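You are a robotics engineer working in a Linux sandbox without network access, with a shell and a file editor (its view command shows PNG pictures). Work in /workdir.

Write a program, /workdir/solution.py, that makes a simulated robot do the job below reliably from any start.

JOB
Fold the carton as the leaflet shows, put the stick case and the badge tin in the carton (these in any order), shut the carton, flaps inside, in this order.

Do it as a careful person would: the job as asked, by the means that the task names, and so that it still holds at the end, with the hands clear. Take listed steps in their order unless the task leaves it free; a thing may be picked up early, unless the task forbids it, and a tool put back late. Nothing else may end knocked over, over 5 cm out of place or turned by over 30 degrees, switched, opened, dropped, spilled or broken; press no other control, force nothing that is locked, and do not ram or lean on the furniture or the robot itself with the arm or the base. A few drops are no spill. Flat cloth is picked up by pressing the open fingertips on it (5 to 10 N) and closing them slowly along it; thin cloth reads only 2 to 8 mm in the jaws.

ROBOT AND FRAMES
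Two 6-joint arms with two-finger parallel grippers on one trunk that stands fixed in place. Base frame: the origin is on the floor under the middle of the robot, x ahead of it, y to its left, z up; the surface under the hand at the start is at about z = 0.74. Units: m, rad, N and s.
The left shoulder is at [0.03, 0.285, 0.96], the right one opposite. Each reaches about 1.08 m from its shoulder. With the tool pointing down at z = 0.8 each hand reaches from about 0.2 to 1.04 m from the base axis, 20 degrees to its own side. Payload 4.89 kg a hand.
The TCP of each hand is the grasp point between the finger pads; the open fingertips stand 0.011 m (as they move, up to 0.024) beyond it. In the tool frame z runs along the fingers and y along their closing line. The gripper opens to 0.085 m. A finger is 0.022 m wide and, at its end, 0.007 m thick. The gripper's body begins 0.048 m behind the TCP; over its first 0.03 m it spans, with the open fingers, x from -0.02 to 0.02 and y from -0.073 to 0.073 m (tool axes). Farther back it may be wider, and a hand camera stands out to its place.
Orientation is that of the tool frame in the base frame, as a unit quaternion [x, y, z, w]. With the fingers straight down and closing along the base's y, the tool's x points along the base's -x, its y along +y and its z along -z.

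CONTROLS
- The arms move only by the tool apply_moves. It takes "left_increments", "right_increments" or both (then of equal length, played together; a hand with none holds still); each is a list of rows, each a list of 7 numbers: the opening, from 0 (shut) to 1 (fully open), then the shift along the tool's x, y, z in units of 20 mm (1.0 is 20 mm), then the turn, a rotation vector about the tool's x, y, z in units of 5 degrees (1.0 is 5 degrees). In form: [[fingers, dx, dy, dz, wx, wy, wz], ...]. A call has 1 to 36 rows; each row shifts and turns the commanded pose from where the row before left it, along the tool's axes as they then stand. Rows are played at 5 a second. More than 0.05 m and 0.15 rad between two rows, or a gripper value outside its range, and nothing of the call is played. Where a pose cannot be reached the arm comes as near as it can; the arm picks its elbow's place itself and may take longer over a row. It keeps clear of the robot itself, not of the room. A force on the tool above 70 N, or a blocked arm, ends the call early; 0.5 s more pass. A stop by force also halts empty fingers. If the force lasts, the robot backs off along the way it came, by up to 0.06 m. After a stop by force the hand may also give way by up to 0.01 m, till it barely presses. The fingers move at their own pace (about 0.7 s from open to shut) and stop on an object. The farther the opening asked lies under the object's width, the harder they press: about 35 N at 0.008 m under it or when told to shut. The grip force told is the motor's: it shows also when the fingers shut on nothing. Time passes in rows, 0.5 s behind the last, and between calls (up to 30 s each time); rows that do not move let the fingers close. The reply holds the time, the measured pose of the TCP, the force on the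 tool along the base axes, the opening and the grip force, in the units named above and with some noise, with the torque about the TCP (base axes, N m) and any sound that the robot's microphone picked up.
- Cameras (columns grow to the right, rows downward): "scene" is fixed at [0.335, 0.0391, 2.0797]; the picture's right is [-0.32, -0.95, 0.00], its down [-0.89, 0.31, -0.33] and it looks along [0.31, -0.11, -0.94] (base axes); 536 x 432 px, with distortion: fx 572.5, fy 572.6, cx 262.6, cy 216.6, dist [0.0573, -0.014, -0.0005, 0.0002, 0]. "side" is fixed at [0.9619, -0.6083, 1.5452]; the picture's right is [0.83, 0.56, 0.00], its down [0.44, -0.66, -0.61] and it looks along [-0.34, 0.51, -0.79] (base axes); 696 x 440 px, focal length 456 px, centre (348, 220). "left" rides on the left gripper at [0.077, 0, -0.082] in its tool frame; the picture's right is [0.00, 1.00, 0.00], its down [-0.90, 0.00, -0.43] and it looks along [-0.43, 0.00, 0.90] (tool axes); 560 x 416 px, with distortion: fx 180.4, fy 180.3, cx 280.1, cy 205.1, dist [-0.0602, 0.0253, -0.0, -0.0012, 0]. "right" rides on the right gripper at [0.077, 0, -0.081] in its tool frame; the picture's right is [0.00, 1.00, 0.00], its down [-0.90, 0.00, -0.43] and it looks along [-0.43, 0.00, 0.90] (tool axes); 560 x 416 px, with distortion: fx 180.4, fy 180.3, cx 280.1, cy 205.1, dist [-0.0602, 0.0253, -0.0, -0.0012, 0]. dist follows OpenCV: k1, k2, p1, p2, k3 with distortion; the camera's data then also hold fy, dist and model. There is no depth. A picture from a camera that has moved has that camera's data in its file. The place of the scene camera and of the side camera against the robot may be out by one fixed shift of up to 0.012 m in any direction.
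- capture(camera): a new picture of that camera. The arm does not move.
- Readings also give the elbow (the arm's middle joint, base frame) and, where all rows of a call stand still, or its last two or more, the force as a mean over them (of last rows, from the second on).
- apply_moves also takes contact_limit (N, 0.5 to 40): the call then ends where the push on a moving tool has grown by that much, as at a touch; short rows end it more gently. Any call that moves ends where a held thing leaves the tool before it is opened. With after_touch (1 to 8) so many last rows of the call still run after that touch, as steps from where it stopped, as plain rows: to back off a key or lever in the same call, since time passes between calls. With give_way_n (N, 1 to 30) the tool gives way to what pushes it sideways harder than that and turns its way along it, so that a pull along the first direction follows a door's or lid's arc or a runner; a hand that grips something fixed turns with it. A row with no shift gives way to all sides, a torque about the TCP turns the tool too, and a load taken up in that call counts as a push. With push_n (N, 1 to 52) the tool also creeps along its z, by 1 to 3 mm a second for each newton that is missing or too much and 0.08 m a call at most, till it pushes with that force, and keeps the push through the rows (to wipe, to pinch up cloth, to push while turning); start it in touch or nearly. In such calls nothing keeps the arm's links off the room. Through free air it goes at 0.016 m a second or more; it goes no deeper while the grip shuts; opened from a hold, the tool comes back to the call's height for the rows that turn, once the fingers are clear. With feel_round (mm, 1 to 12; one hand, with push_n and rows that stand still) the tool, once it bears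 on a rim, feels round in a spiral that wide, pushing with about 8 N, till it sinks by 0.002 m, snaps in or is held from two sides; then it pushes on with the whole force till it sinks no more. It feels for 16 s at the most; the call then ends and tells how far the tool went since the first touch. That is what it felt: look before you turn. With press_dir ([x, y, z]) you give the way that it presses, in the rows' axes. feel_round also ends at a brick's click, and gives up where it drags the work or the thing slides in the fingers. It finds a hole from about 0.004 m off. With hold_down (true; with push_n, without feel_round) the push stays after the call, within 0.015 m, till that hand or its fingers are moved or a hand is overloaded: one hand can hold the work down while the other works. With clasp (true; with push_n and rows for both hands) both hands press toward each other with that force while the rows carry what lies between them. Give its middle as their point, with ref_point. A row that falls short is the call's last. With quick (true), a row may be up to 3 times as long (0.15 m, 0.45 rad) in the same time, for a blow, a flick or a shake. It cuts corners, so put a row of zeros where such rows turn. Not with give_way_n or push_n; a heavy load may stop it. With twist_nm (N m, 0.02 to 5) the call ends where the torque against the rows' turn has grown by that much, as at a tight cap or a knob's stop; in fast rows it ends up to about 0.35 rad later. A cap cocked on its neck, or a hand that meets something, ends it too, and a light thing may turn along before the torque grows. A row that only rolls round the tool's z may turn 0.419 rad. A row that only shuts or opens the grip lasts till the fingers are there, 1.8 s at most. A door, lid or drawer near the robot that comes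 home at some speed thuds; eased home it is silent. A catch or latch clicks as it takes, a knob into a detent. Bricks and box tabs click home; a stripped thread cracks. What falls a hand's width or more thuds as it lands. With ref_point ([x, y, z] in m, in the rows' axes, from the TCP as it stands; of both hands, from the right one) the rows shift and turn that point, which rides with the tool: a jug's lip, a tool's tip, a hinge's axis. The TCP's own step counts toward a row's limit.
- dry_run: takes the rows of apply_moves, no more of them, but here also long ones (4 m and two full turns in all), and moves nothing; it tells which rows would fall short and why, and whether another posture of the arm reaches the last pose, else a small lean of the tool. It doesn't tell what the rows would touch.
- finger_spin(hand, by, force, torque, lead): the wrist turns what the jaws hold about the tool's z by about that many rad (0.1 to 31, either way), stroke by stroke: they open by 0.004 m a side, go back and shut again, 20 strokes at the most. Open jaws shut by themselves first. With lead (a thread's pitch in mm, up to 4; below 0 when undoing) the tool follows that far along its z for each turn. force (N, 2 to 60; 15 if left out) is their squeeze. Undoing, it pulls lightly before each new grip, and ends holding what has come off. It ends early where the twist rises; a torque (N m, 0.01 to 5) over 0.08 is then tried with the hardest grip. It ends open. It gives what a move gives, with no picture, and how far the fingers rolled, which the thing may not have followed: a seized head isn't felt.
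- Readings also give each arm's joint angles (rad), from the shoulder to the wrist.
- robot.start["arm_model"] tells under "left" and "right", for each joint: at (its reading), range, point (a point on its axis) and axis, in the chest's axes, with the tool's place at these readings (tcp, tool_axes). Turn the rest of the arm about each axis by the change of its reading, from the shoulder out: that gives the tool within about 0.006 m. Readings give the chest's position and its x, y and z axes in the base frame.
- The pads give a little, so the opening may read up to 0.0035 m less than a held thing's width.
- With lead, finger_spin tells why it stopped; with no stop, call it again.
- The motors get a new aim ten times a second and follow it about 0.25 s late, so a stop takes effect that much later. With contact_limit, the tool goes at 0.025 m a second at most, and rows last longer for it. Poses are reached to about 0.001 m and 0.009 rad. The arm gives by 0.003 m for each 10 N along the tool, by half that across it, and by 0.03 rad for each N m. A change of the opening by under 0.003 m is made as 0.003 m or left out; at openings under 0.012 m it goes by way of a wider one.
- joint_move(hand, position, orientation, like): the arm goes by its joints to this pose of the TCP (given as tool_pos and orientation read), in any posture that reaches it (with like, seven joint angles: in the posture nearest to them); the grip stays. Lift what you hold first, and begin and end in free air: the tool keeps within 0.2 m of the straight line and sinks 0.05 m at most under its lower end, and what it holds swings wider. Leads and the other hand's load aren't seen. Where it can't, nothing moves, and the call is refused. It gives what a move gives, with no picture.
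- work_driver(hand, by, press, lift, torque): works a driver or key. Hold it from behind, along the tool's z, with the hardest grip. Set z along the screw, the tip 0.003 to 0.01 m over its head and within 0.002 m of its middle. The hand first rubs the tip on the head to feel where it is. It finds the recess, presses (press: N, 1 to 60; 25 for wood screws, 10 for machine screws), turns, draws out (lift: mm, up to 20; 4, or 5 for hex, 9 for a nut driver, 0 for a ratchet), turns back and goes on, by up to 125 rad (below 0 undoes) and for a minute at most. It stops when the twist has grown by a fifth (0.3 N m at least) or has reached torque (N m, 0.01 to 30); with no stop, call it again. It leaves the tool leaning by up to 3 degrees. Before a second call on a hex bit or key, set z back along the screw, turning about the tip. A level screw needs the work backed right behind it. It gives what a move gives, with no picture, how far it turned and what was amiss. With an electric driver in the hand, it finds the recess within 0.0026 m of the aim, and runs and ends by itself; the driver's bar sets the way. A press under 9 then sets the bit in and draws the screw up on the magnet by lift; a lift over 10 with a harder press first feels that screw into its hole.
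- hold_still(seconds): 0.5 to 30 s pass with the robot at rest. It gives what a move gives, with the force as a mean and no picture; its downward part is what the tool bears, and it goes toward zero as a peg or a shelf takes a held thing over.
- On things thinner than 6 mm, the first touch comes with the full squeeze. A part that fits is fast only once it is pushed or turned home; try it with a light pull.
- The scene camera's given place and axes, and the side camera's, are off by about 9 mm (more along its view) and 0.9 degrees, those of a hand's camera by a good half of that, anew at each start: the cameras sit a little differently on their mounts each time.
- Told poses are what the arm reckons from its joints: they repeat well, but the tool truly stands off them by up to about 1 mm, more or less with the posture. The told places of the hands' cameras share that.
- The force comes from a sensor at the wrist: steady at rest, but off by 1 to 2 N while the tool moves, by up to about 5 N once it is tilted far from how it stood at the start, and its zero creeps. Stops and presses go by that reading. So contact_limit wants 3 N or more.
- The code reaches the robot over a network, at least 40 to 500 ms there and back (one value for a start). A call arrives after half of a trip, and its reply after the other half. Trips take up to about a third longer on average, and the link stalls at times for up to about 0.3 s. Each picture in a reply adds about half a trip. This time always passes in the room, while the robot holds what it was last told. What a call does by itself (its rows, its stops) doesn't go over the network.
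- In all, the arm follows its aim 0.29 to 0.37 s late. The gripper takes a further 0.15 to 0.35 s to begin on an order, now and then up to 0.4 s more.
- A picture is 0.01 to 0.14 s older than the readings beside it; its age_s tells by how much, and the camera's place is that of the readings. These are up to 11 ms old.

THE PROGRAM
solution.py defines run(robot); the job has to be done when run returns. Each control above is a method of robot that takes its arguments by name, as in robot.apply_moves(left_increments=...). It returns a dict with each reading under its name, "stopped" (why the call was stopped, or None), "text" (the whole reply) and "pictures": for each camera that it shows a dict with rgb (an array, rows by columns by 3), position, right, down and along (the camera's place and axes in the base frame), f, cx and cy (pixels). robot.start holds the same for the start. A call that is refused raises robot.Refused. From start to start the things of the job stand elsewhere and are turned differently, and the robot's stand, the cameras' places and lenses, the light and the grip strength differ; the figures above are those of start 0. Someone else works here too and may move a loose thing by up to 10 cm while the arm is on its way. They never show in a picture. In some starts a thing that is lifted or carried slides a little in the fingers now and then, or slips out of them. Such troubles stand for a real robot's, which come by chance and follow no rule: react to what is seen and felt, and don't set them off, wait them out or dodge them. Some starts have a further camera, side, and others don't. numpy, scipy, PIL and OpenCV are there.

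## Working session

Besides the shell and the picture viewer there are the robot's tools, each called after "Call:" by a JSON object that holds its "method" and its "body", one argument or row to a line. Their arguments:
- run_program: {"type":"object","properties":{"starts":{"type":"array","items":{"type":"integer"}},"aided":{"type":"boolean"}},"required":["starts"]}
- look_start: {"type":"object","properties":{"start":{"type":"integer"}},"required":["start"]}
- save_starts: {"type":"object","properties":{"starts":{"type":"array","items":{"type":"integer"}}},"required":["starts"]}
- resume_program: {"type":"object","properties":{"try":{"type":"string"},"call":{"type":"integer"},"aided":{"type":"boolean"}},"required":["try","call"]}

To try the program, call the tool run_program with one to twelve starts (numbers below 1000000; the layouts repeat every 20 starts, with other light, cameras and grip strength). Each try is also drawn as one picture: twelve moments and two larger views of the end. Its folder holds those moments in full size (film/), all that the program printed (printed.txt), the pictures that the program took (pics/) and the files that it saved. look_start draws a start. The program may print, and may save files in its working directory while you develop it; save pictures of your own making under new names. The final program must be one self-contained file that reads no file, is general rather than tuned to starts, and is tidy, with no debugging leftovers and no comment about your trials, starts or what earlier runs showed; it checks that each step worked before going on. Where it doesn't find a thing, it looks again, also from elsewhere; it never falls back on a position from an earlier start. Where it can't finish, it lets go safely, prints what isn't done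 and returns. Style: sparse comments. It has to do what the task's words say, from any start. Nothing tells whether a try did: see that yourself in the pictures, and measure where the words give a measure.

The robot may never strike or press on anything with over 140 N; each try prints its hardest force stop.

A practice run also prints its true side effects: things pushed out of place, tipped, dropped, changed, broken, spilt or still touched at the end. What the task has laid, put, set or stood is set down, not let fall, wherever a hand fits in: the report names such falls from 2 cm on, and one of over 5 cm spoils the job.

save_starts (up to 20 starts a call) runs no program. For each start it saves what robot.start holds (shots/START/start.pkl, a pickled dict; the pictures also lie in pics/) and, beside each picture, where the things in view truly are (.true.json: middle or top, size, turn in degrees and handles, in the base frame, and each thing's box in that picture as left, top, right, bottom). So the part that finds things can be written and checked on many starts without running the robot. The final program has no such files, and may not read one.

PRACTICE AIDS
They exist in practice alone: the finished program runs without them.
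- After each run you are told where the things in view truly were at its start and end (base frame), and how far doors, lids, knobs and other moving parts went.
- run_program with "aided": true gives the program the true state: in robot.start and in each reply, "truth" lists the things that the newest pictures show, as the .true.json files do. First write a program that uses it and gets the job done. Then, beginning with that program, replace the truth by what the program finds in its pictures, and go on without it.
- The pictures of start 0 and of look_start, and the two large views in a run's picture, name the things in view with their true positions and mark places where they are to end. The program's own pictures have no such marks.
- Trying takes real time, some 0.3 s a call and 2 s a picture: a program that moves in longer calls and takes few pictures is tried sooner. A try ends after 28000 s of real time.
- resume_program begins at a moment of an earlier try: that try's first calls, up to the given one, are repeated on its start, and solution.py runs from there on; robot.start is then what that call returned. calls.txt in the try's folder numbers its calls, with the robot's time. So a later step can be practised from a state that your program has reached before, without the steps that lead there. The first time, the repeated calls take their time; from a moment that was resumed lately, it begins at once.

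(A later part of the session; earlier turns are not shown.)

View /workdir/pics/scenes0.png

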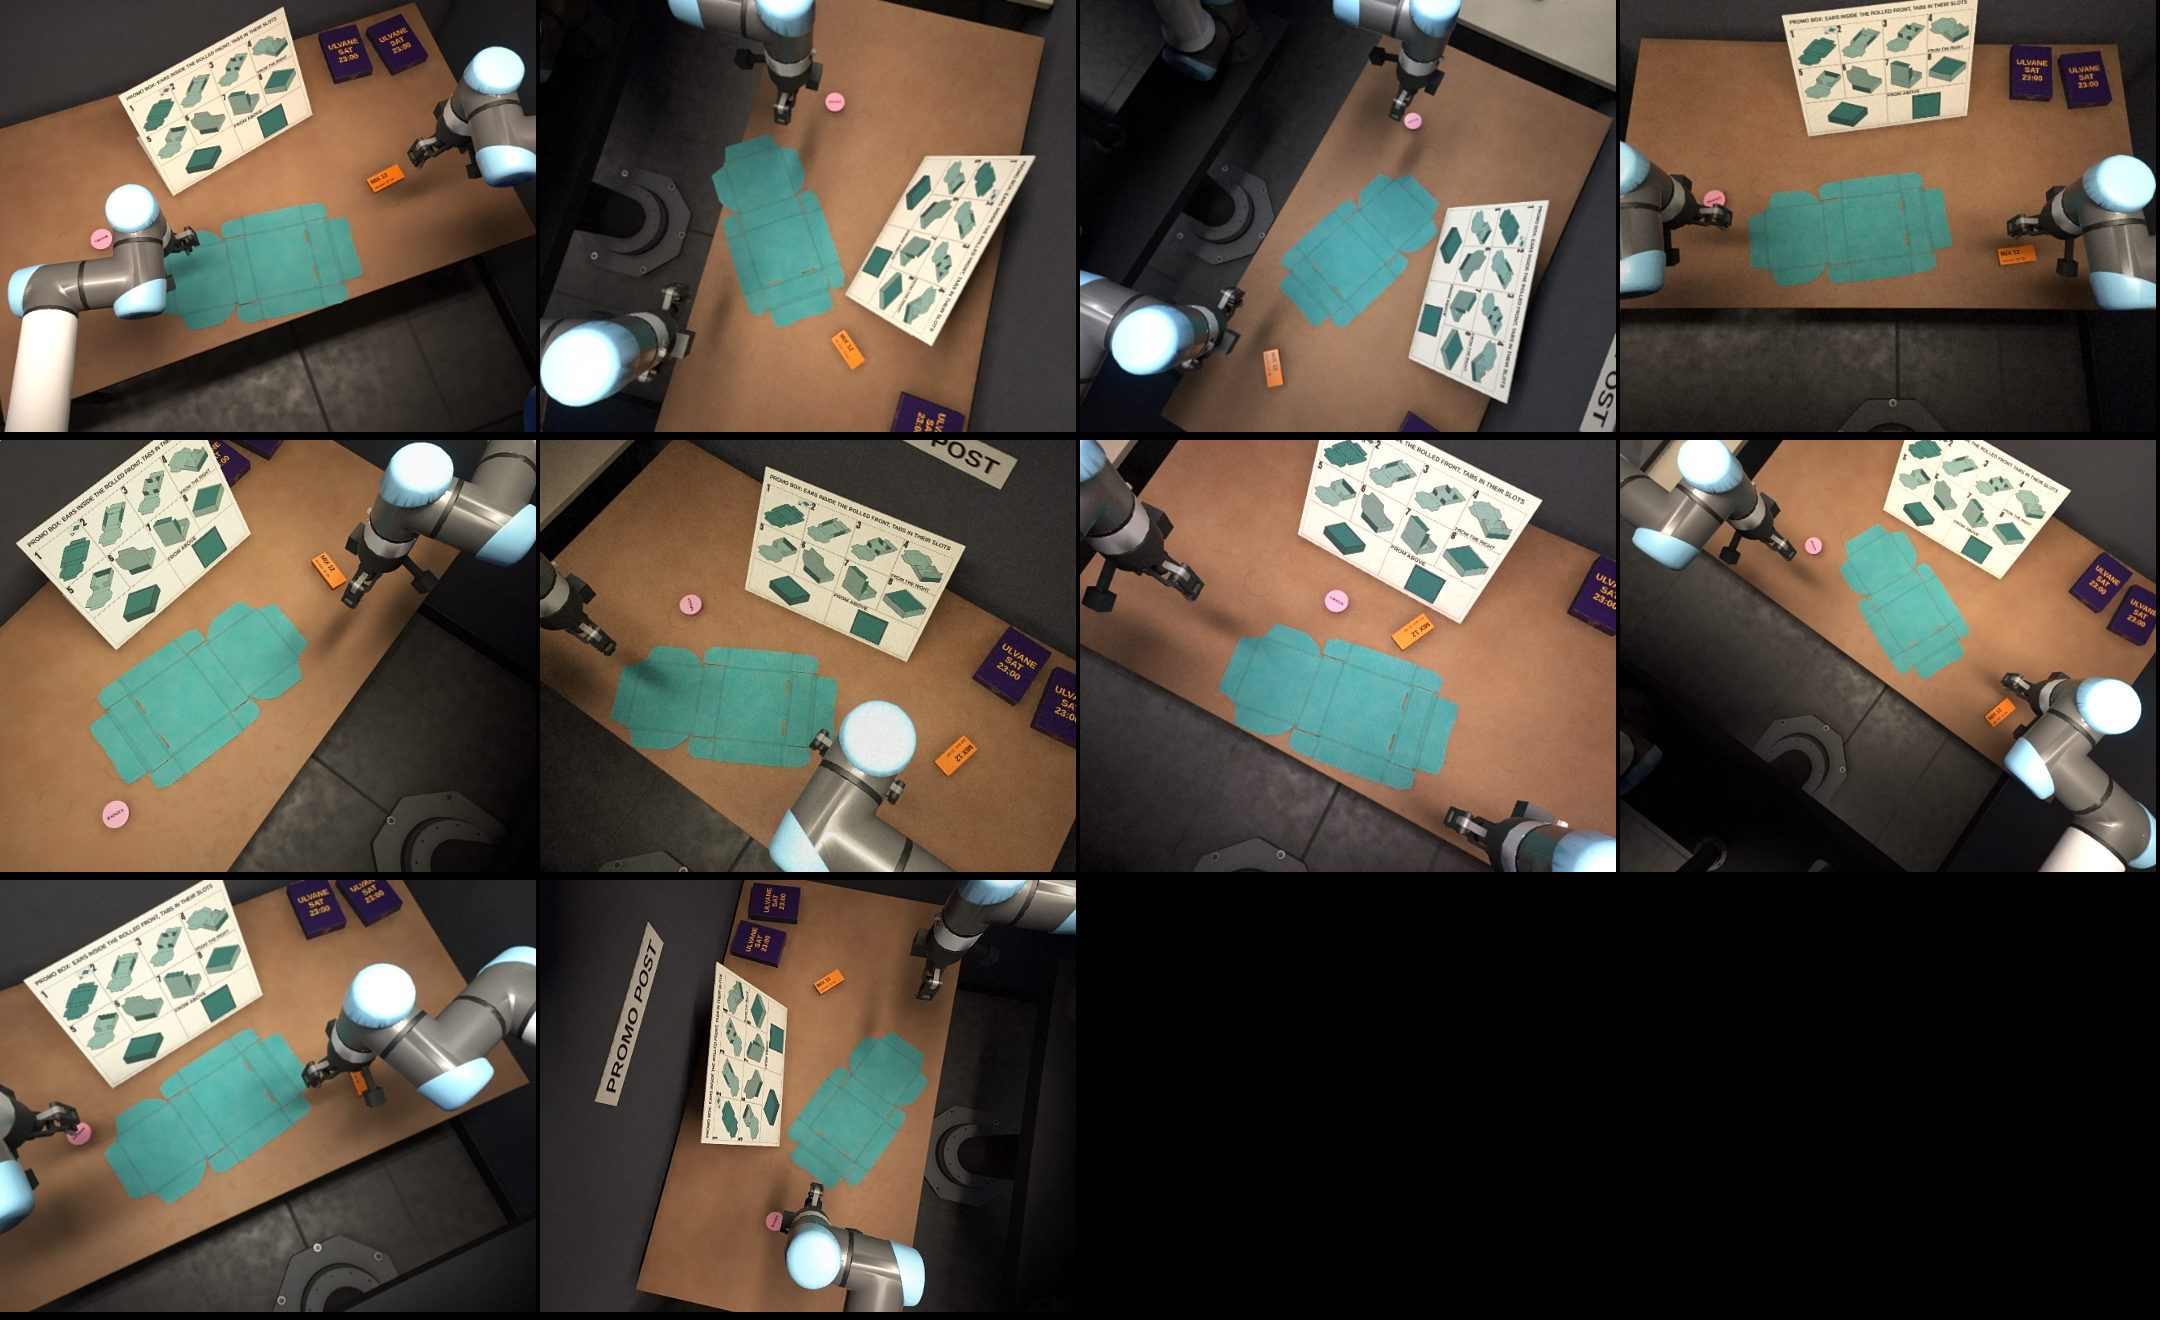

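View /workdir/pics/scenes1.png

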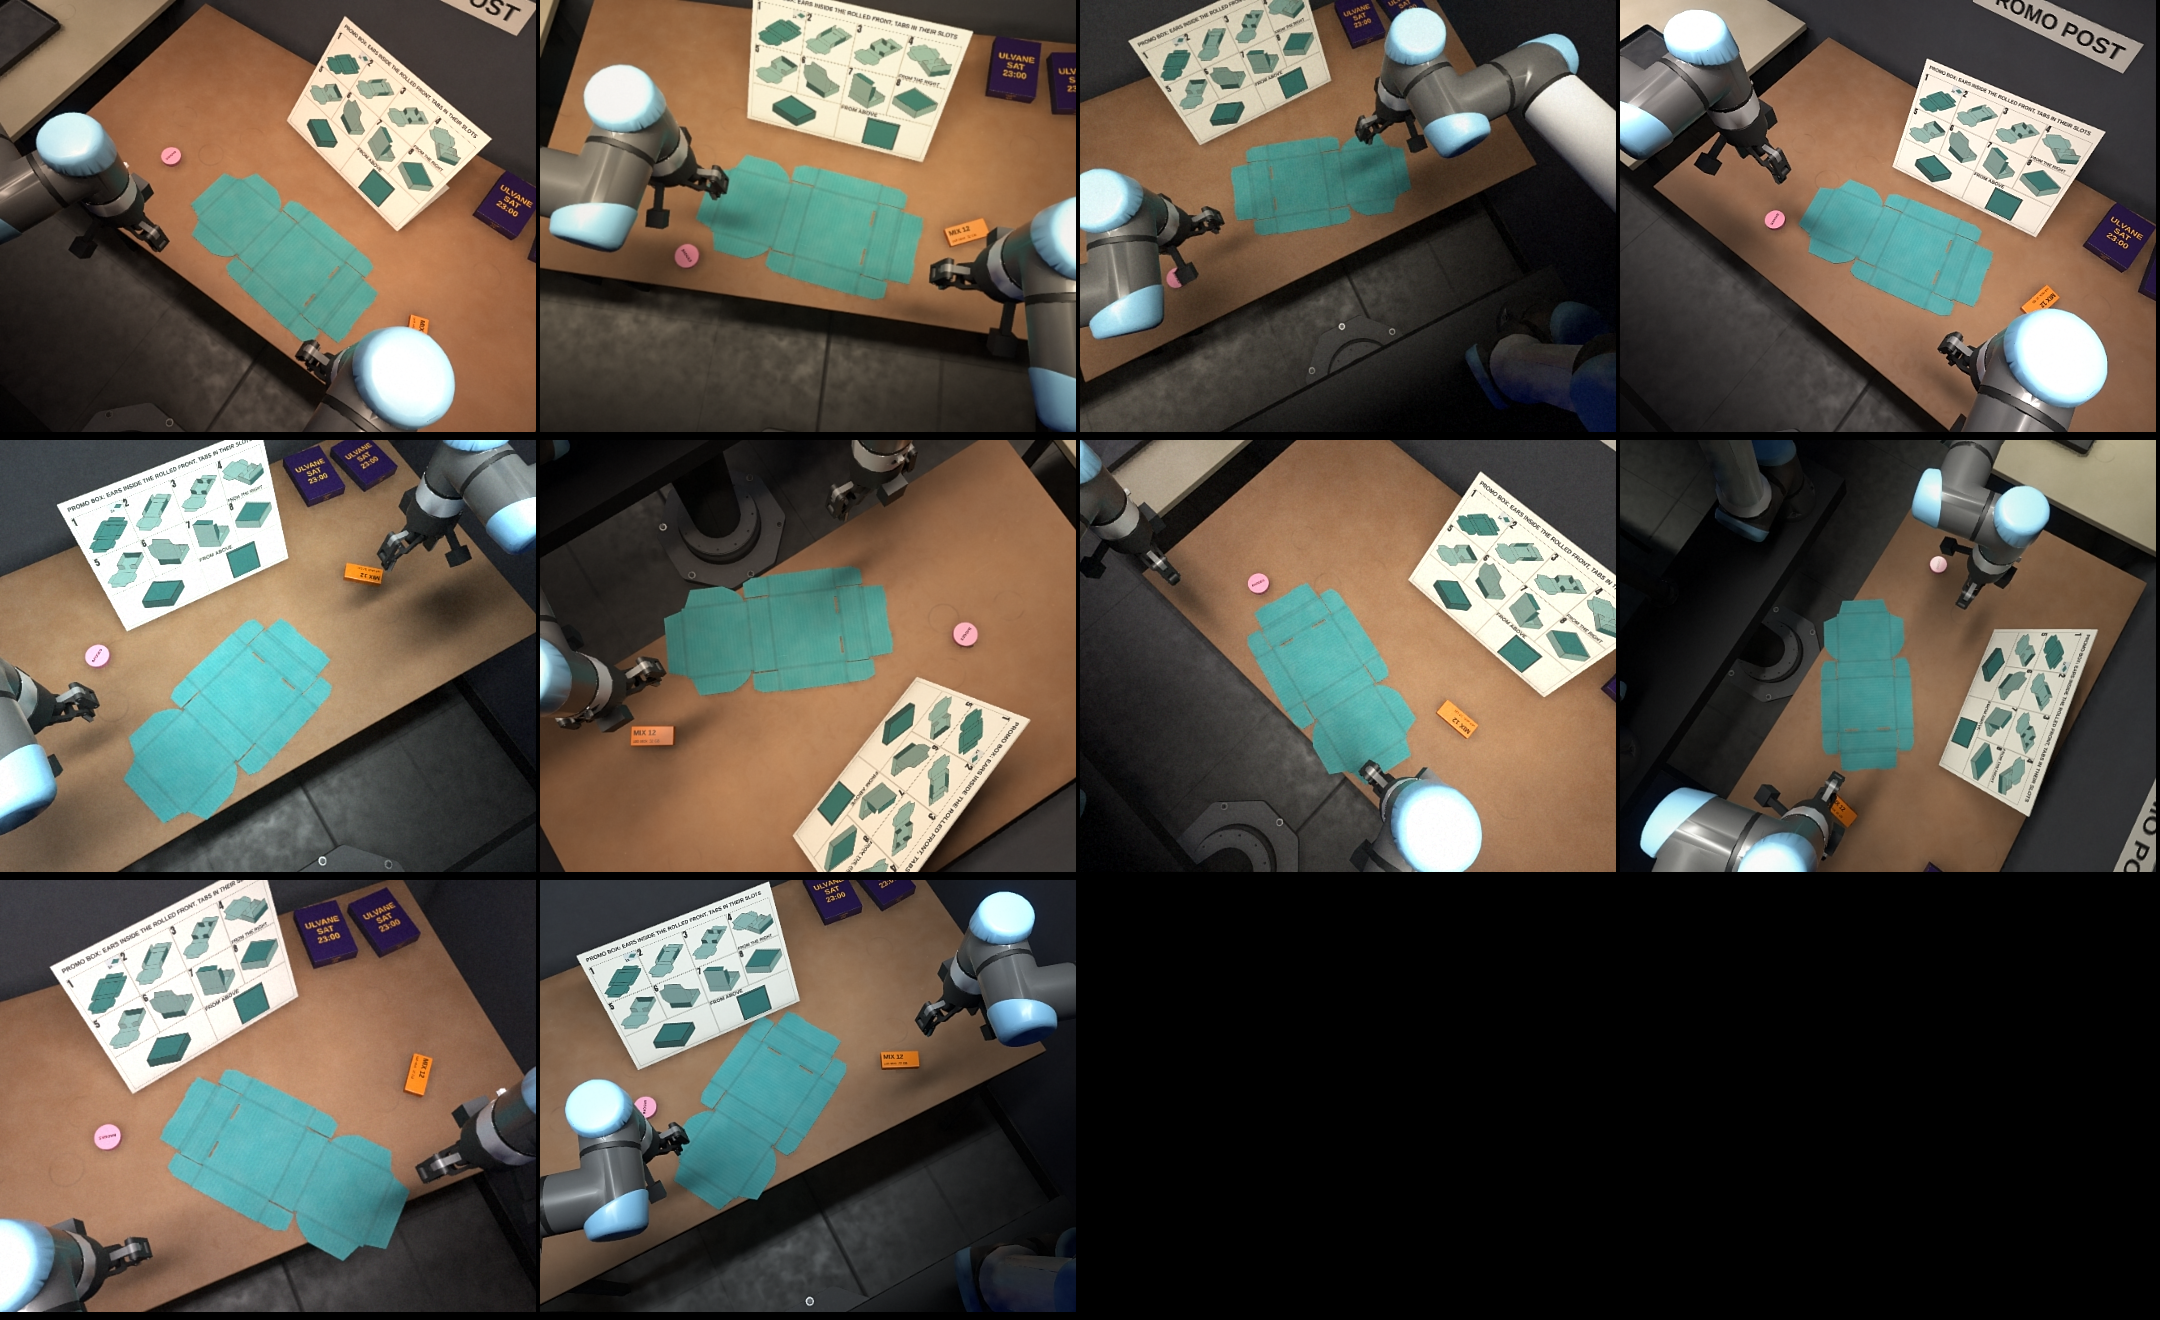

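```bash
cd /workdir; cat > geo.py <<'E'
import json,glob,pickle,numpy as np
acc={}
for s in range(20):
    th={}
    for f in glob.glob(f'shots/{s}/pics/*.true.json'):
        for t in json.load(open(f))['things']: th[t['name']]=t
    c=np.array(th['carton']['centre'][:2]); l=np.array(th['carton lid flap']['centre'][:2])
    v=(l-c)/np.linalg.norm(l-c); u=np.array([v[1],-v[0]])
    for n,t in th.items():
        if not n.startswith('carton'): continue
        for k in ('centre','pivot','top','handles'):
            if k in t:
                p=np.array(t[k]).reshape(-1,3)[0]
                acc.setdefault((n,k),[]).append([(p[:2]-c)@u,(p[:2]-c)@v,p[2]])
        if 'shut_open' in t: acc.setdefault((n,'so'),[]).append(np.array(t['shut_open']+[t['now']])/1000)
for k,v in sorted(acc.items()):
    print(k,len(v),np.round(np.mean(v,0)*1000,1),np.round(np.std(v,0)*1000,1))
E
python3 geo.py
python3 - <<'E'
import cv2,numpy as np
im=cv2.imread('shots/11/pics/000_scene.png')[0:170,200:440]
cv2.imwrite('pics/leaf.png',cv2.resize(im,None,fx=6,fy=6,interpolation=cv2.INTER_CUBIC))
E
```

```text
('carton', 'centre') 20 [  0.   0. 741.] [0. 0. 0.]
('carton back wall', 'centre') 18 [-1.000e-01  1.008e+02  7.410e+02] [0.3 0.4 0. ]
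('carton back wall', 'pivot') 18 [-1.00e-01  7.65e+01  7.41e+02] [0.3 0.4 0. ]
('carton back wall', 'so') 18 [90.  0.  0.] [0. 0. 0.]
('carton front wall', 'centre') 17 [ 1.00e-01 -1.01e+02  7.41e+02] [0.4 0.4 0. ]
('carton front wall', 'pivot') 17 [  0.  -76.7 741. ] [0.4 0.4 0. ]
('carton front wall', 'so') 17 [90.  0.  0.] [0. 0. 0.]
('carton inner wall', 'centre') 18 [ 1.000e-01 -1.552e+02  7.410e+02] [0.6 0.4 0. ]
('carton inner wall', 'handles') 18 [ 1.000e-01 -1.707e+02  7.410e+02] [0.5 0.4 0. ]
('carton inner wall', 'pivot') 18 [   0.  -131.4  741. ] [0.5 0.5 0. ]
('carton inner wall', 'so') 18 [90.  0.  0.] [0. 0. 0.]
('carton inside', 'top') 20 [  0.    1.6 743. ] [0.4 0.5 0. ]
('carton left back ear', 'centre') 17 [-105.5  100.2  741. ] [0.4 0.4 0. ]
('carton left back ear', 'handles') 17 [-95.8 120.7 741. ] [0.4 0.3 0. ]
('carton left back ear', 'pivot') 17 [-106.2   73.1  741. ] [0.3 0.5 0. ]
('carton left back ear', 'so') 17 [90.  0.  0.] [0. 0. 0.]
('carton left front ear', 'centre') 16 [-105.4 -102.5  741. ] [0.4 0.5 0. ]
('carton left front ear', 'handles') 16 [ -95.7 -125.3  741. ] [0.5 0.5 0. ]
('carton left front ear', 'pivot') 16 [-106.   -73.4  741. ] [0.4 0.5 0. ]
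('carton left front ear', 'so') 16 [90.  0.  0.] [0. 0. 0.]
('carton left lid wing', 'centre') 19 [-95.4 199.2 741. ] [0.3 0.4 0. ]
('carton left lid wing', 'handles') 19 [-109.   210.2  741. ] [0.3 0.5 0. ]
('carton left lid wing', 'pivot') 19 [-77.  196.3 741. ] [0.4 0.5 0. ]
('carton left lid wing', 'so') 19 [90.  0.  0.] [0. 0. 0.]
('carton left side', 'centre') 13 [-1.056e+02 -2.000e-01  7.410e+02] [0.5 0.5 0. ]
('carton left side', 'pivot') 13 [-8.14e+01 -2.00e-01  7.41e+02] [0.4 0.4 0. ]
('carton left side', 'so') 13 [90.  0.  0.] [0. 0. 0.]
('carton lid', 'centre') 20 [-1.000e-01  1.962e+02  7.410e+02] [0.4 0.4 0. ]
('carton lid', 'pivot') 20 [ -0.  124.6 741. ] [0.3 0.5 0. ]
('carton lid', 'so') 20 [90.  0.  0.] [0. 0. 0.]
('carton lid flap', 'centre') 20 [  0.  287.1 741. ] [0.  0.3 0. ]
('carton lid flap', 'handles') 20 [-1.000e-01  2.995e+02  7.410e+02] [0.5 0.5 0. ]
('carton lid flap', 'pivot') 20 [-1.000e-01  2.676e+02  7.410e+02] [0.5 0.4 0. ]
('carton lid flap', 'so') 20 [90.  0.  0.] [0. 0. 0.]
('carton right back ear', 'centre') 16 [105.4 100.1 741. ] [0.3 0.6 0. ]
('carton right back ear', 'handles') 16 [101.3 120.6 741. ] [0.3 0.5 0. ]
('carton right back ear', 'pivot') 16 [106.3  73.1 741. ] [0.4 0.4 0. ]
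('carton right back ear', 'so') 16 [90.  0.  0.] [0. 0. 0.]
('carton right front ear', 'centre') 14 [ 105.5 -102.3  741. ] [0.5 0.4 0. ]
('carton right front ear', 'handles') 14 [ 101.4 -125.4  741. ] [0.5 0.3 0. ]
('carton right front ear', 'pivot') 14 [106.4 -73.2 741. ] [0.6 0.3 0. ]
('carton right front ear', 'so') 14 [90.  0.  0.] [0. 0. 0.]
('carton right lid wing', 'centre') 18 [ 95.3 199.1 741. ] [0.3 0.5 0. ]
('carton right lid wing', 'handles') 18 [109.  210.3 741. ] [0.4 0.5 0. ]
('carton right lid wing', 'pivot') 18 [ 77.  196.3 741. ] [0.3 0.4 0. ]
('carton right lid wing', 'so') 18 [90.  0.  0.] [0. 0. 0.]
('carton right side', 'centre') 11 [105.7  -0.  741. ] [0.4 0.4 0. ]
('carton right side', 'pivot') 11 [8.15e+01 1.00e-01 7.41e+02] [0.4 0.5 0. ]
('carton right side', 'so') 11 [90.  0.  0.] [0. 0. 0.]
('carton wall top', 'centre') 19 [   0.  -128.3  741. ] [0.5 0.5 0. ]
('carton wall top', 'pivot') 19 [ 1.000e-01 -1.246e+02  7.410e+02] [0.6 0.4 0. ]
('carton wall top', 'so') 19 [90.  0.  0.] [0. 0. 0.]
```

View /workdir/pics/leaf.png

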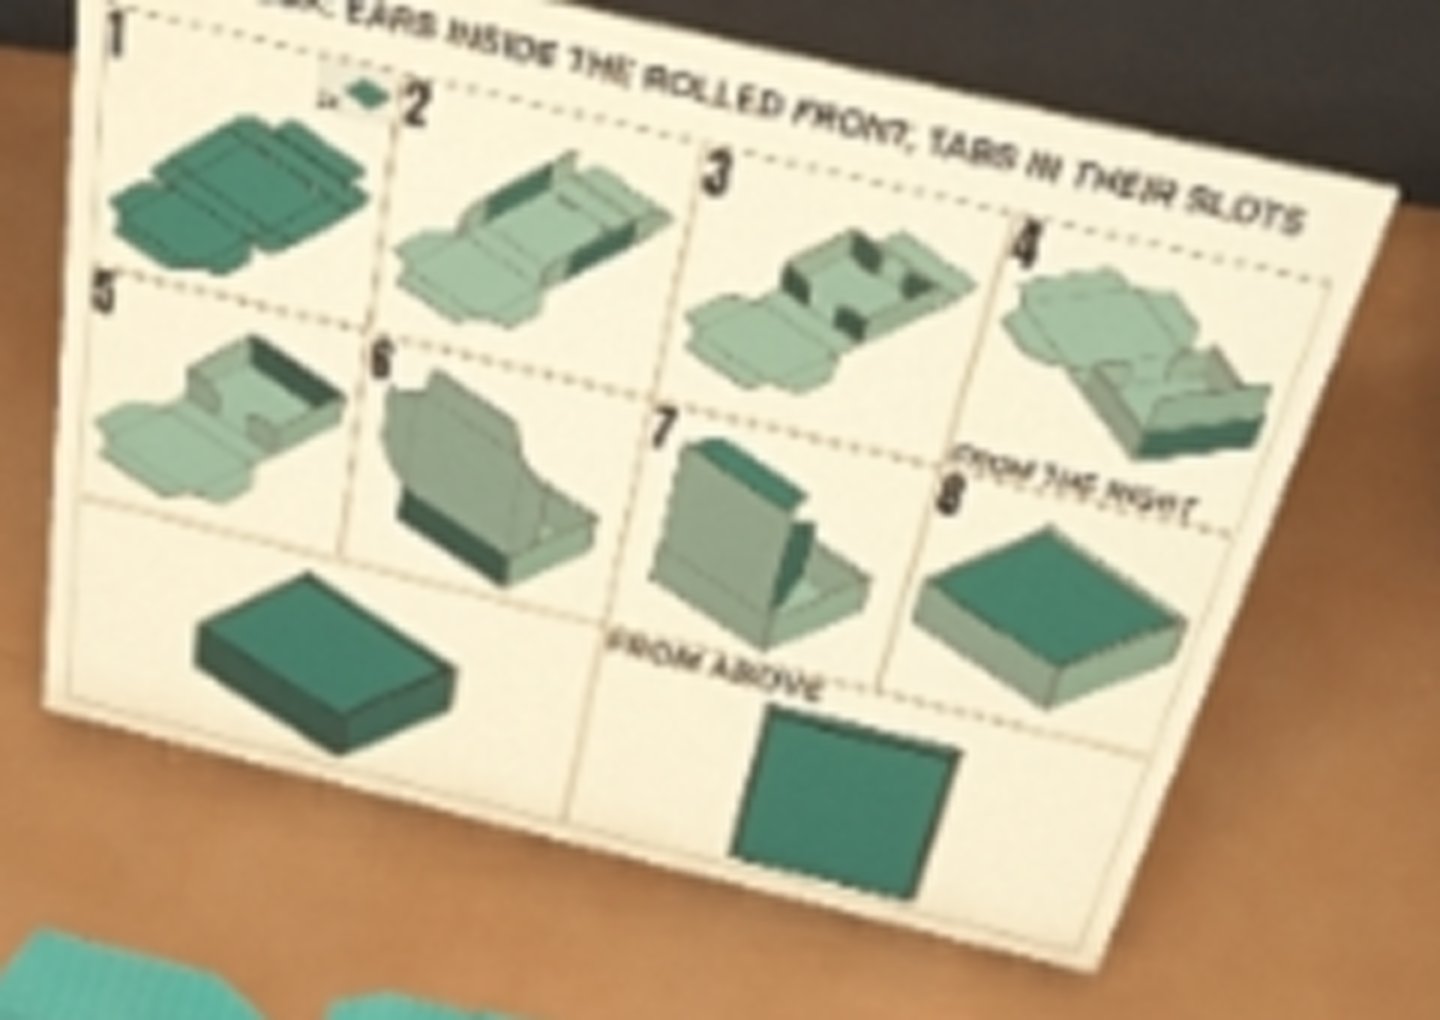

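```bash
mkdir -p /workdir/dev; cd /workdir; cat > dev/lib0.py <<'E'
import numpy as np, cv2, json
from scipy.spatial.transform import Rotation as Rot
np.set_printoptions(precision=4, suppress=True, linewidth=200)
Z=np.array([0,0,1.0])
def unit(v):
    v=np.asarray(v,float); return v/np.linalg.norm(v)
def frame(z,y):
    z=unit(z); y=np.asarray(y,float); y=unit(y-z*(y@z)); return np.column_stack([np.cross(y,z),y,z])
def rot(axis,deg): return Rot.from_rotvec(unit(axis)*np.radians(deg)).as_matrix()
class Bot:
    def __init__(s,robot):
        s.r=robot; s.last=robot.start; s.cmd={}; s.grip={}; s.truth={}
        s.note(robot.start)
        for h in ('left','right'):
            s.cmd[h]=s.pose(h); s.grip[h]=min(1,s.last[h+'_grip_width']/0.085)
    def note(s,r):
        for t in (r.get('truth') or []):
            if isinstance(t,dict): s.truth[t['name']]=t
    def pose(s,h):
        return np.array(s.last[h+'_tool_pos'],float),Rot.from_quat(s.last[h+'_orientation']).as_matrix()
    def force(s,h): return np.array(s.last[h+'_ft_force'],float)
    def rows(s,h,path):
        p,R=s.cmd[h]; out=[]
        for q,Q,g in path:
            out.append([float(g),*(R.T@(q-p)/0.02),*(np.degrees(Rot.from_matrix(R.T@Q).as_rotvec())/5)])
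            p,R=q,Q
        return [[float(x) for x in r] for r in out]
    def line(s,h,p=None,R=None,g=None,step=0.03,ang=0.12,n=None,start=None):
        p0,R0,g0=start or (*s.cmd[h],s.grip[h])
        p=p0 if p is None else np.asarray(p,float); R=R0 if R is None else R; g=g0 if g is None else g
        w=Rot.from_matrix(R0.T@R).as_rotvec()
        n=max(n or 1,int(np.ceil(np.linalg.norm(p-p0)/step)),int(np.ceil(np.linalg.norm(w)/ang)))
        return [(p0+(p-p0)*k/n,R0@Rot.from_rotvec(w*k/n).as_matrix(),g) for k in range(1,n+1)]
    def play(s,paths,**kw):
        n=max(len(v) for v in paths.values())
        paths={h:v+[v[-1]]*(n-len(v)) for h,v in paths.items()}
        for i in range(0,n,36):
            a={h+'_increments':s.rows(h,v[i:i+36]) for h,v in paths.items()}
            s.last=s.r.apply_moves(**a,**kw); s.note(s.last)
            for h,v in paths.items():
                p,R,g=v[i:i+36][-1]; s.cmd[h]=(p,R); s.grip[h]=g
            if s.last['stopped']:
                print('STOP',s.last['stopped'])
                for h in paths: s.cmd[h]=s.pose(h)
                break
        return s.last
    def go(s,h,p=None,R=None,g=None,step=0.03,ang=0.12,n=None,**kw):
        return s.play({h:s.line(h,p,R,g,step,ang,n)},**kw)
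    def cap(s,cam):
        r=s.r.capture(camera=cam); s.note(r); return r['pictures'][cam]
    def show(s,h,tag=''):
        p,R=s.pose(h); q,Q=s.cmd[h]
        print(tag,h,'p',p,'err mm',np.round((p-q)*1000,1),'deg',round(np.degrees(Rot.from_matrix(Q.T@R).magnitude()),2),'F',s.force(h),'w',s.last[h+'_grip_width'],'t',s.last['clock'])
def carton_frame(truth):
    c=np.array(truth['carton']['centre'][:2]+[0.74]); l=np.array(truth['carton lid flap']['centre'][:2]+[0.74])
    v=unit(l-c); return c,np.column_stack([np.cross(v,Z),v,Z])
E
cat > dev/e1.py <<'E'
def run(robot):
    b=Bot(robot); print(robot.start.keys()); print(type(robot.start['truth']), str(robot.start['truth'])[:600])
    c,C=carton_frame(b.truth)
    D=frame([0,0,-1],[0,1,0])
    r=b.go('left',[0.6,0.45,1.0],D,g=0); b.show('left'); print(r['text']); print(r.keys(), list(r['pictures']))
    Rv=C@rot([0,1,0],25.5)@D
    def view(h,at,R):
        b.go(h,at-R@np.array([0.077,0,-0.082]),R,g=1); b.show(h); b.cap(h)
    for v,hh in((-0.09,0.17),(0.05,0.17),(0.2,0.17)):
        view('right',c+C@[0,v,hh],Rv)
    b.go('right',b.cmd['right'][0]+[0,0,0.08])
    Rl=rot([0,1,0],-15)@D
    for y in (0.16,0.06,-0.04):
        view('right',np.array([0.87,y,1.0]),Rl)
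    b.go('right',[0.65,-0.05,0.95],D)
    b.go('left',[0.65,0.2,0.9],rot([0,0,1],0)@D,g=0)
    b.cap('scene'); b.cap('side'); r=robot.capture(camera='right'); print(r['text'],r.keys())
E
cat dev/lib0.py dev/e1.py > solution.py; cat shots/3/pics/000_side.json; grep -l leaflet shots/*/pics/*.true.json
```

```text
{"position": [1.0788, 0.6414, 1.5582], "right": [-0.8097, 0.5869, 0.0], "down": [0.4259, 0.5875, -0.6881], "along": [-0.4038, -0.5571, -0.7256], "f": 460.4, "cx": 348.0, "cy": 220.0, "age_s": 0.067}shots/17/pics/000_left.true.json
shots/17/pics/000_right.true.json
shots/17/pics/000_scene.true.json
shots/17/pics/000_side.true.json
```

Call:
{"method": "run_program", "body": {
  "starts": [3],
  "aided": true
}}

```text
start 3: the program ran to its end; ended at 19 s after 19 calls; force stops 0; side effects: none; picture: runs/002_start3/film.png
truly, at the start (base frame, m): carton middle [0.708, 0.063, 0.741], turned 8.0 degrees; stick case middle [0.636, -0.277, 0.748], turned -82.0 degrees; carton inside top [0.708, 0.064, 0.743], turned 8.0 degrees; badge tin middle [0.768, 0.457, 0.748], turned -68.0 degrees; carton lid flap middle [0.668, 0.347, 0.741], turned to 0.0 degrees (shut 90.0, open 0.0); carton lid middle [0.681, 0.257, 0.741], turned to 0.0 degrees (shut 90.0, open 0.0); carton left lid wing middle [0.586, 0.247, 0.741], turned to 0.0 degrees (shut 90.0, open 0.0); carton right lid wing middle [0.775, 0.273, 0.741], turned to 0.0 degrees (shut 90.0, open 0.0); carton inner wall middle [0.729, -0.091, 0.741], turned to 0.0 degrees (shut 90.0, open 0.0); carton left front ear middle [0.618, -0.053, 0.741], turned to -0.0 degrees (shut 90.0, open 0.0); carton wall top middle [0.726, -0.064, 0.741], turned to -0.0 degrees (shut 90.0, open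 0.0); carton front wall middle [0.722, -0.037, 0.741], turned to -0.0 degrees (shut 90.0, open 0.0); carton back wall middle [0.694, 0.162, 0.741], turned to -0.0 degrees (shut 90.0, open 0.0); carton left back ear middle [0.59, 0.147, 0.741], turned to 0.0 degrees (shut 90.0, open 0.0); carton right back ear middle [0.799, 0.176, 0.741], turned to 0.0 degrees (shut 90.0, open 0.0); carton right front ear middle [0.827, -0.024, 0.741], turned to -0.0 degrees (shut 90.0, open 0.0)
truly, at the end (base frame, m): carton middle [0.708, 0.063, 0.741], turned 8.0 degrees; stick case middle [0.636, -0.277, 0.748], turned -82.0 degrees; carton inside top [0.708, 0.064, 0.743], turned 8.0 degrees; badge tin middle [0.768, 0.457, 0.748], turned -68.0 degrees; carton back wall middle [0.694, 0.162, 0.741], turned to -0.0 degrees (shut 90.0, open 0.0); carton lid middle [0.681, 0.257, 0.741], turned to 0.0 degrees (shut 90.0, open 0.0); carton left lid wing middle [0.586, 0.247, 0.741], turned to 0.0 degrees (shut 90.0, open 0.0); carton left back ear middle [0.59, 0.147, 0.741], turned to 0.0 degrees (shut 90.0, open 0.0); carton right lid wing middle [0.775, 0.273, 0.741], turned to 0.0 degrees (shut 90.0, open 0.0); carton lid flap middle [0.668, 0.347, 0.741], turned to 0.0 degrees (shut 90.0, open 0.0); carton right back ear middle [0.799, 0.176, 0.741], turned to 0.0 degrees (shut 90.0, open 0.0); carton left side middle [0.603, 0.048, 0.741], turned to -0.0 degrees (shut 90.0, open 0.0); carton right side middle [0.813, 0.077, 0.741], turned to -0.0 degrees (shut 90.0, open 0.0); carton front wall middle [0.722, -0.037, 0.741], turned to -0.0 degrees (shut 90.0, open 0.0); carton left front ear middle [0.618, -0.053, 0.741], turned to -0.0 degrees (shut 90.0, open 0.0);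 carton inner wall middle [0.729, -0.091, 0.741], turned to 0.0 degrees (shut 90.0, open 0.0)
truly, parts that move: carton lid flap turns from 90 (shut) to 0 (open) degrees: 0 at the start, 0 to 0 on the way, 0 at the end; carton lid turns from 90 (shut) to 0 (open) degrees: 0 at the start, 0 to 0 on the way, 0 at the end; carton left lid wing turns from 90 (shut) to 0 (open) degrees: 0 at the start, 0 to 0 on the way, 0 at the end; carton right lid wing turns from 90 (shut) to 0 (open) degrees: 0 at the start, 0 to 0 on the way, 0 at the end; carton inner wall turns from 90 (shut) to 0 (open) degrees: 0 at the start, 0 to 0 on the way, 0 at the end; carton left front ear turns from 90 (shut) to 0 (open) degrees: -0 at the start, -0 to -0 on the way, -0 at the end; carton wall top turns from 90 (shut) to 0 (open) degrees: -0 at the start, -0 to -0 on the way, -0 at the end; carton front wall turns from 90 (shut) to 0 (open) degrees: -0 at the start, -0 to -0 on the way, -0 at the end
k case', 'centre': [0.636, -0.277, 0.748], 'size': [0.088, 0.04, 0.017], 'yaw': -82.0, 'tilt': 0, 'foot_top_z': [0.74, 0.757]}, {'name': 'carton inside', 'top': [0.708, 0.064, 0.743], 'size': [0.136, 0.116], 'yaw': 8.0}, {'name': 'badge tin', 'centre': [0.768, 0.457, 0.748], 'size': [0.051, 0.051, 0.017], 'yaw': -68.0, 'tilt': 0, 'foot_top_z': [0.74, 0.757]}, {'name': 'carton lid flap', 'centre': [0.668, 0.347, 0.741], 'handles': [[0.667, 0.359,
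 left p [0.5997 0.4499 0.9998] err mm [-0.3 -0.1 -0.2] deg 0.43 F [ 0.3 -0.3 -0.5] w 0.0 t 1.3
clock: 1.3
left_tool_pos: [0.5997, 0.4499, 0.9998]
left_orientation: [0.001, 1.0, -0.003, 0.002]
left_ft_force: [0.3, -0.3, -0.5]
left_ft_torque: [0.04, 0.05, -0.01]
left_grip_width: 0.0
left_gripper_force: 35.2
left_joint angles: [-0.309, 0.133, 0.0, 1.801, 1.937, 1.566, -0.311]
left_elbow: [0.1163, 0.4301, 1.381]
right_tool_pos: [0.6356, -0.2492, 0.9857]
right_orientation: [0.0, 1.0, 0.0, 0.0]
right_ft_force: [-0.1, 0.0, 0.1]
right_ft_torque: [0.0, -0.01, -0.01]
right_grip_width: 0.085
right_gripper_force: 0.1
right_joint angles: [0.063, 0.284, 0.0, 1.653, 1.937, 1.571, 0.065]
right_elbow: [0.1789, -0.4051, 1.3679]
left joints allow a turn about the tool's z of: [2.618, -3.316]
chest position: [0.0001, 0.0001, 0.9599]
chest axes: [[1.0, 0.0001, 0.0], [-0.0001, 1.0, -0.0001], [0.0, 0.0001, 1.0]]
dict_keys(['stopped', 'text', 'clock', 'left_tool_pos', 'left_orientation', 'left_ft_force', 'left_ft_torque', 'left_grip_width', 'left_gripper_force', 'left_joint angles', 'left_elbow', 'right_tool_pos', 'right_orientation', 'right_ft_force', 'right_ft_torque', 'right_grip_width', 'right_gripper_force', 'right_joint angles', 'right_elbow', "left joints allow a turn about the tool's z of", 'chest position', 'chest axes', 'truth', 'pictures']) []
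 right p [ 0.7541 -0.0212  0.8027] err mm [-0.3  0.2 -0.1] deg 0.2 F [-0.6  0.4  0.3] w 0.085 t 4.4
 right p [0.7456 0.0241 0.8027] err mm [ 10.7 -93.2  -0.1] deg 0.31 F [-0.4 -0.1  0.4] w 0.085 t 5.7
 right p [0.7425 0.0329 0.8026] err mm [  28.5 -232.9   -0.2] deg 0.66 F [-0.9 -0.2  0.2] w 0.085 t 6.9
 right p [ 0.8729 -0.0268  0.8608] err mm [ -92.7 -186.8  -79.9] deg 17.99 F [-0.6  0.   0.3] w 0.085 t 10.0
 right p [ 0.8786 -0.1265  0.8608] err mm [ -87.  -186.5  -79.9] deg 17.9 F [ 0.4  0.2 -0.1] w 0.085 t 11.6
 right p [ 0.8852 -0.226   0.8609] err mm [ -80.4 -186.   -79.8] deg 17.9 F [ 0.   0.1 -0.1] w 0.085 t 13.2
taken dict_keys(['stopped', 'text', 'taken', 'truth', 'pictures'])
```

```bash
cd /workdir; ls runs/002_start3 runs/002_start3/*/; cat runs/002_start3/calls.txt | cut -c1-400
```

```text
runs/002_start3:
calls.txt
film
film.png
pics
printed.txt
solution.py

runs/002_start3/film/:
00_0s.png
01_0s.png
02_6s.png
03_6s.png
04_12s.png
05_12s.png
06_19s.png
07_19s.png
08_19s.png
09_19s.png
10_19s.png
11_19s.png

runs/002_start3/pics/:
000_left.json
000_left.png
000_right.json
000_right.png
000_scene.json
000_scene.png
000_side.json
000_side.png
003_right.json
003_right.png
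006_right.json
006_right.png
008_right.json
008_right.png
011_right.json
011_right.png
014_right.json
014_right.png
016_right.json
016_right.png
020_scene.json
020_scene.png
021_side.json
021_side.png
022_right.json
022_right.png
1 1.3 s apply_moves
2 4.4 s apply_moves
3 4.4 s capture
4 5.7 s apply_moves
5 5.8 s capture
6 6.9 s apply_moves
7 7.0 s capture
8 8.1 s apply_moves
9 10.0 s apply_moves
10 10.1 s capture
11 11.6 s apply_moves
12 11.6 s capture
13 13.2 s apply_moves
14 13.2 s capture
15 16.3 s apply_moves
16 19.0 s apply_moves
17 19.0 s capture
18 19.1 s capture
19 19.2 s capture
```

View /workdir/runs/002_start3/film.png

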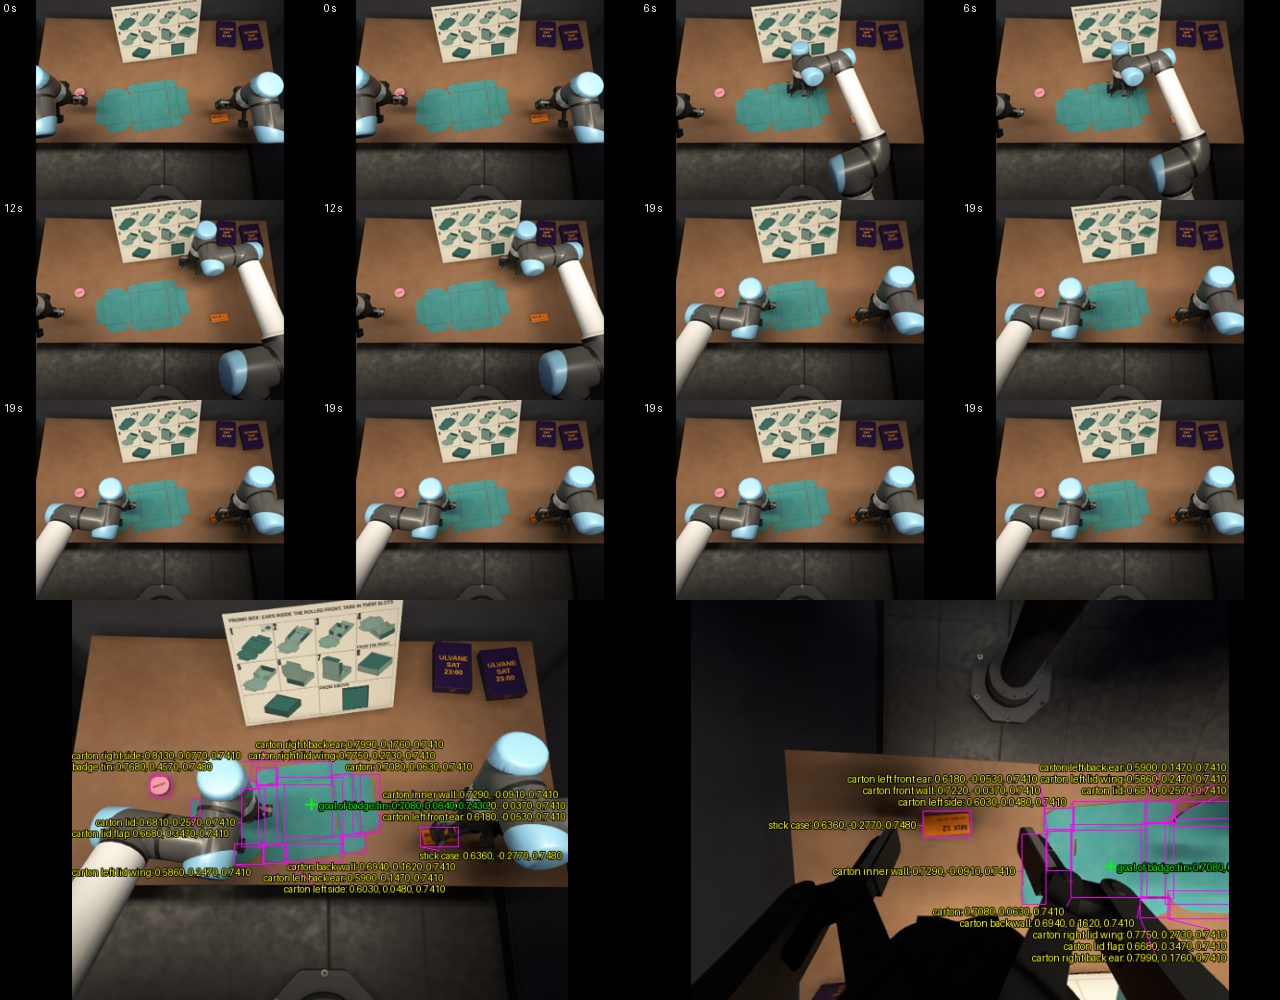

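```bash
cd /workdir; cat > dev/vis.py <<'E'
import numpy as np, cv2, json, glob
def load(path):
    d=json.load(open(path.replace('.png','.json'))); d['rgb']=cv2.imread(path)[:,:,::-1].copy(); return d
def project(pic,P):
    d=np.asarray(P,float)-np.array(pic['position'])
    z=d@np.array(pic['along']); x=d@np.array(pic['right'])/z; y=d@np.array(pic['down'])/z
    k1,k2,p1,p2,k3=pic.get('dist',[0]*5); r=x*x+y*y; s=1+k1*r+k2*r*r+k3*r**3
    u=x*s+2*p1*x*y+p2*(r+2*x*x); v=y*s+p1*(r+2*y*y)+2*p2*x*y
    return np.stack([pic['f']*u+pic['cx'],pic.get('fy',pic['f'])*v+pic['cy']],-1)
def rectify(pic,c,C,ur,vr,res,z=0.0025):
    U,V=np.meshgrid(np.arange(ur[0],ur[1],res),np.arange(vr[1],vr[0],-res))
    P=c+np.stack([U,V,U*0+z],-1)@C.T
    m=project(pic,P).astype(np.float32)
    return cv2.remap(pic['rgb'],m[...,0],m[...,1],cv2.INTER_CUBIC)
def sheet(ims,out,cols=2,scale=1):
    ims=[cv2.imread(i) if isinstance(i,str) else i for i in ims]
    ims=[cv2.resize(i,None,fx=scale,fy=scale,interpolation=cv2.INTER_CUBIC if scale>1 else cv2.INTER_AREA) for i in ims]
    h=max(i.shape[0] for i in ims); w=max(i.shape[1] for i in ims); rows=(len(ims)+cols-1)//cols
    S=np.zeros((rows*h,cols*w,3),np.uint8)
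    for k,i in enumerate(ims): S[k//cols*h:k//cols*h+i.shape[0],k%cols*w:k%cols*w+i.shape[1]]=i
    cv2.imwrite(out,S)
E
python3 - <<'E'
import sys; sys.path.insert(0,'dev')
from vis import *
sheet(['runs/002_start3/pics/%s.png'%n for n in ('003_right','008_right','011_right','021_side')],'pics/a.png',2,1.3)
E
```

```text
(no output)
```

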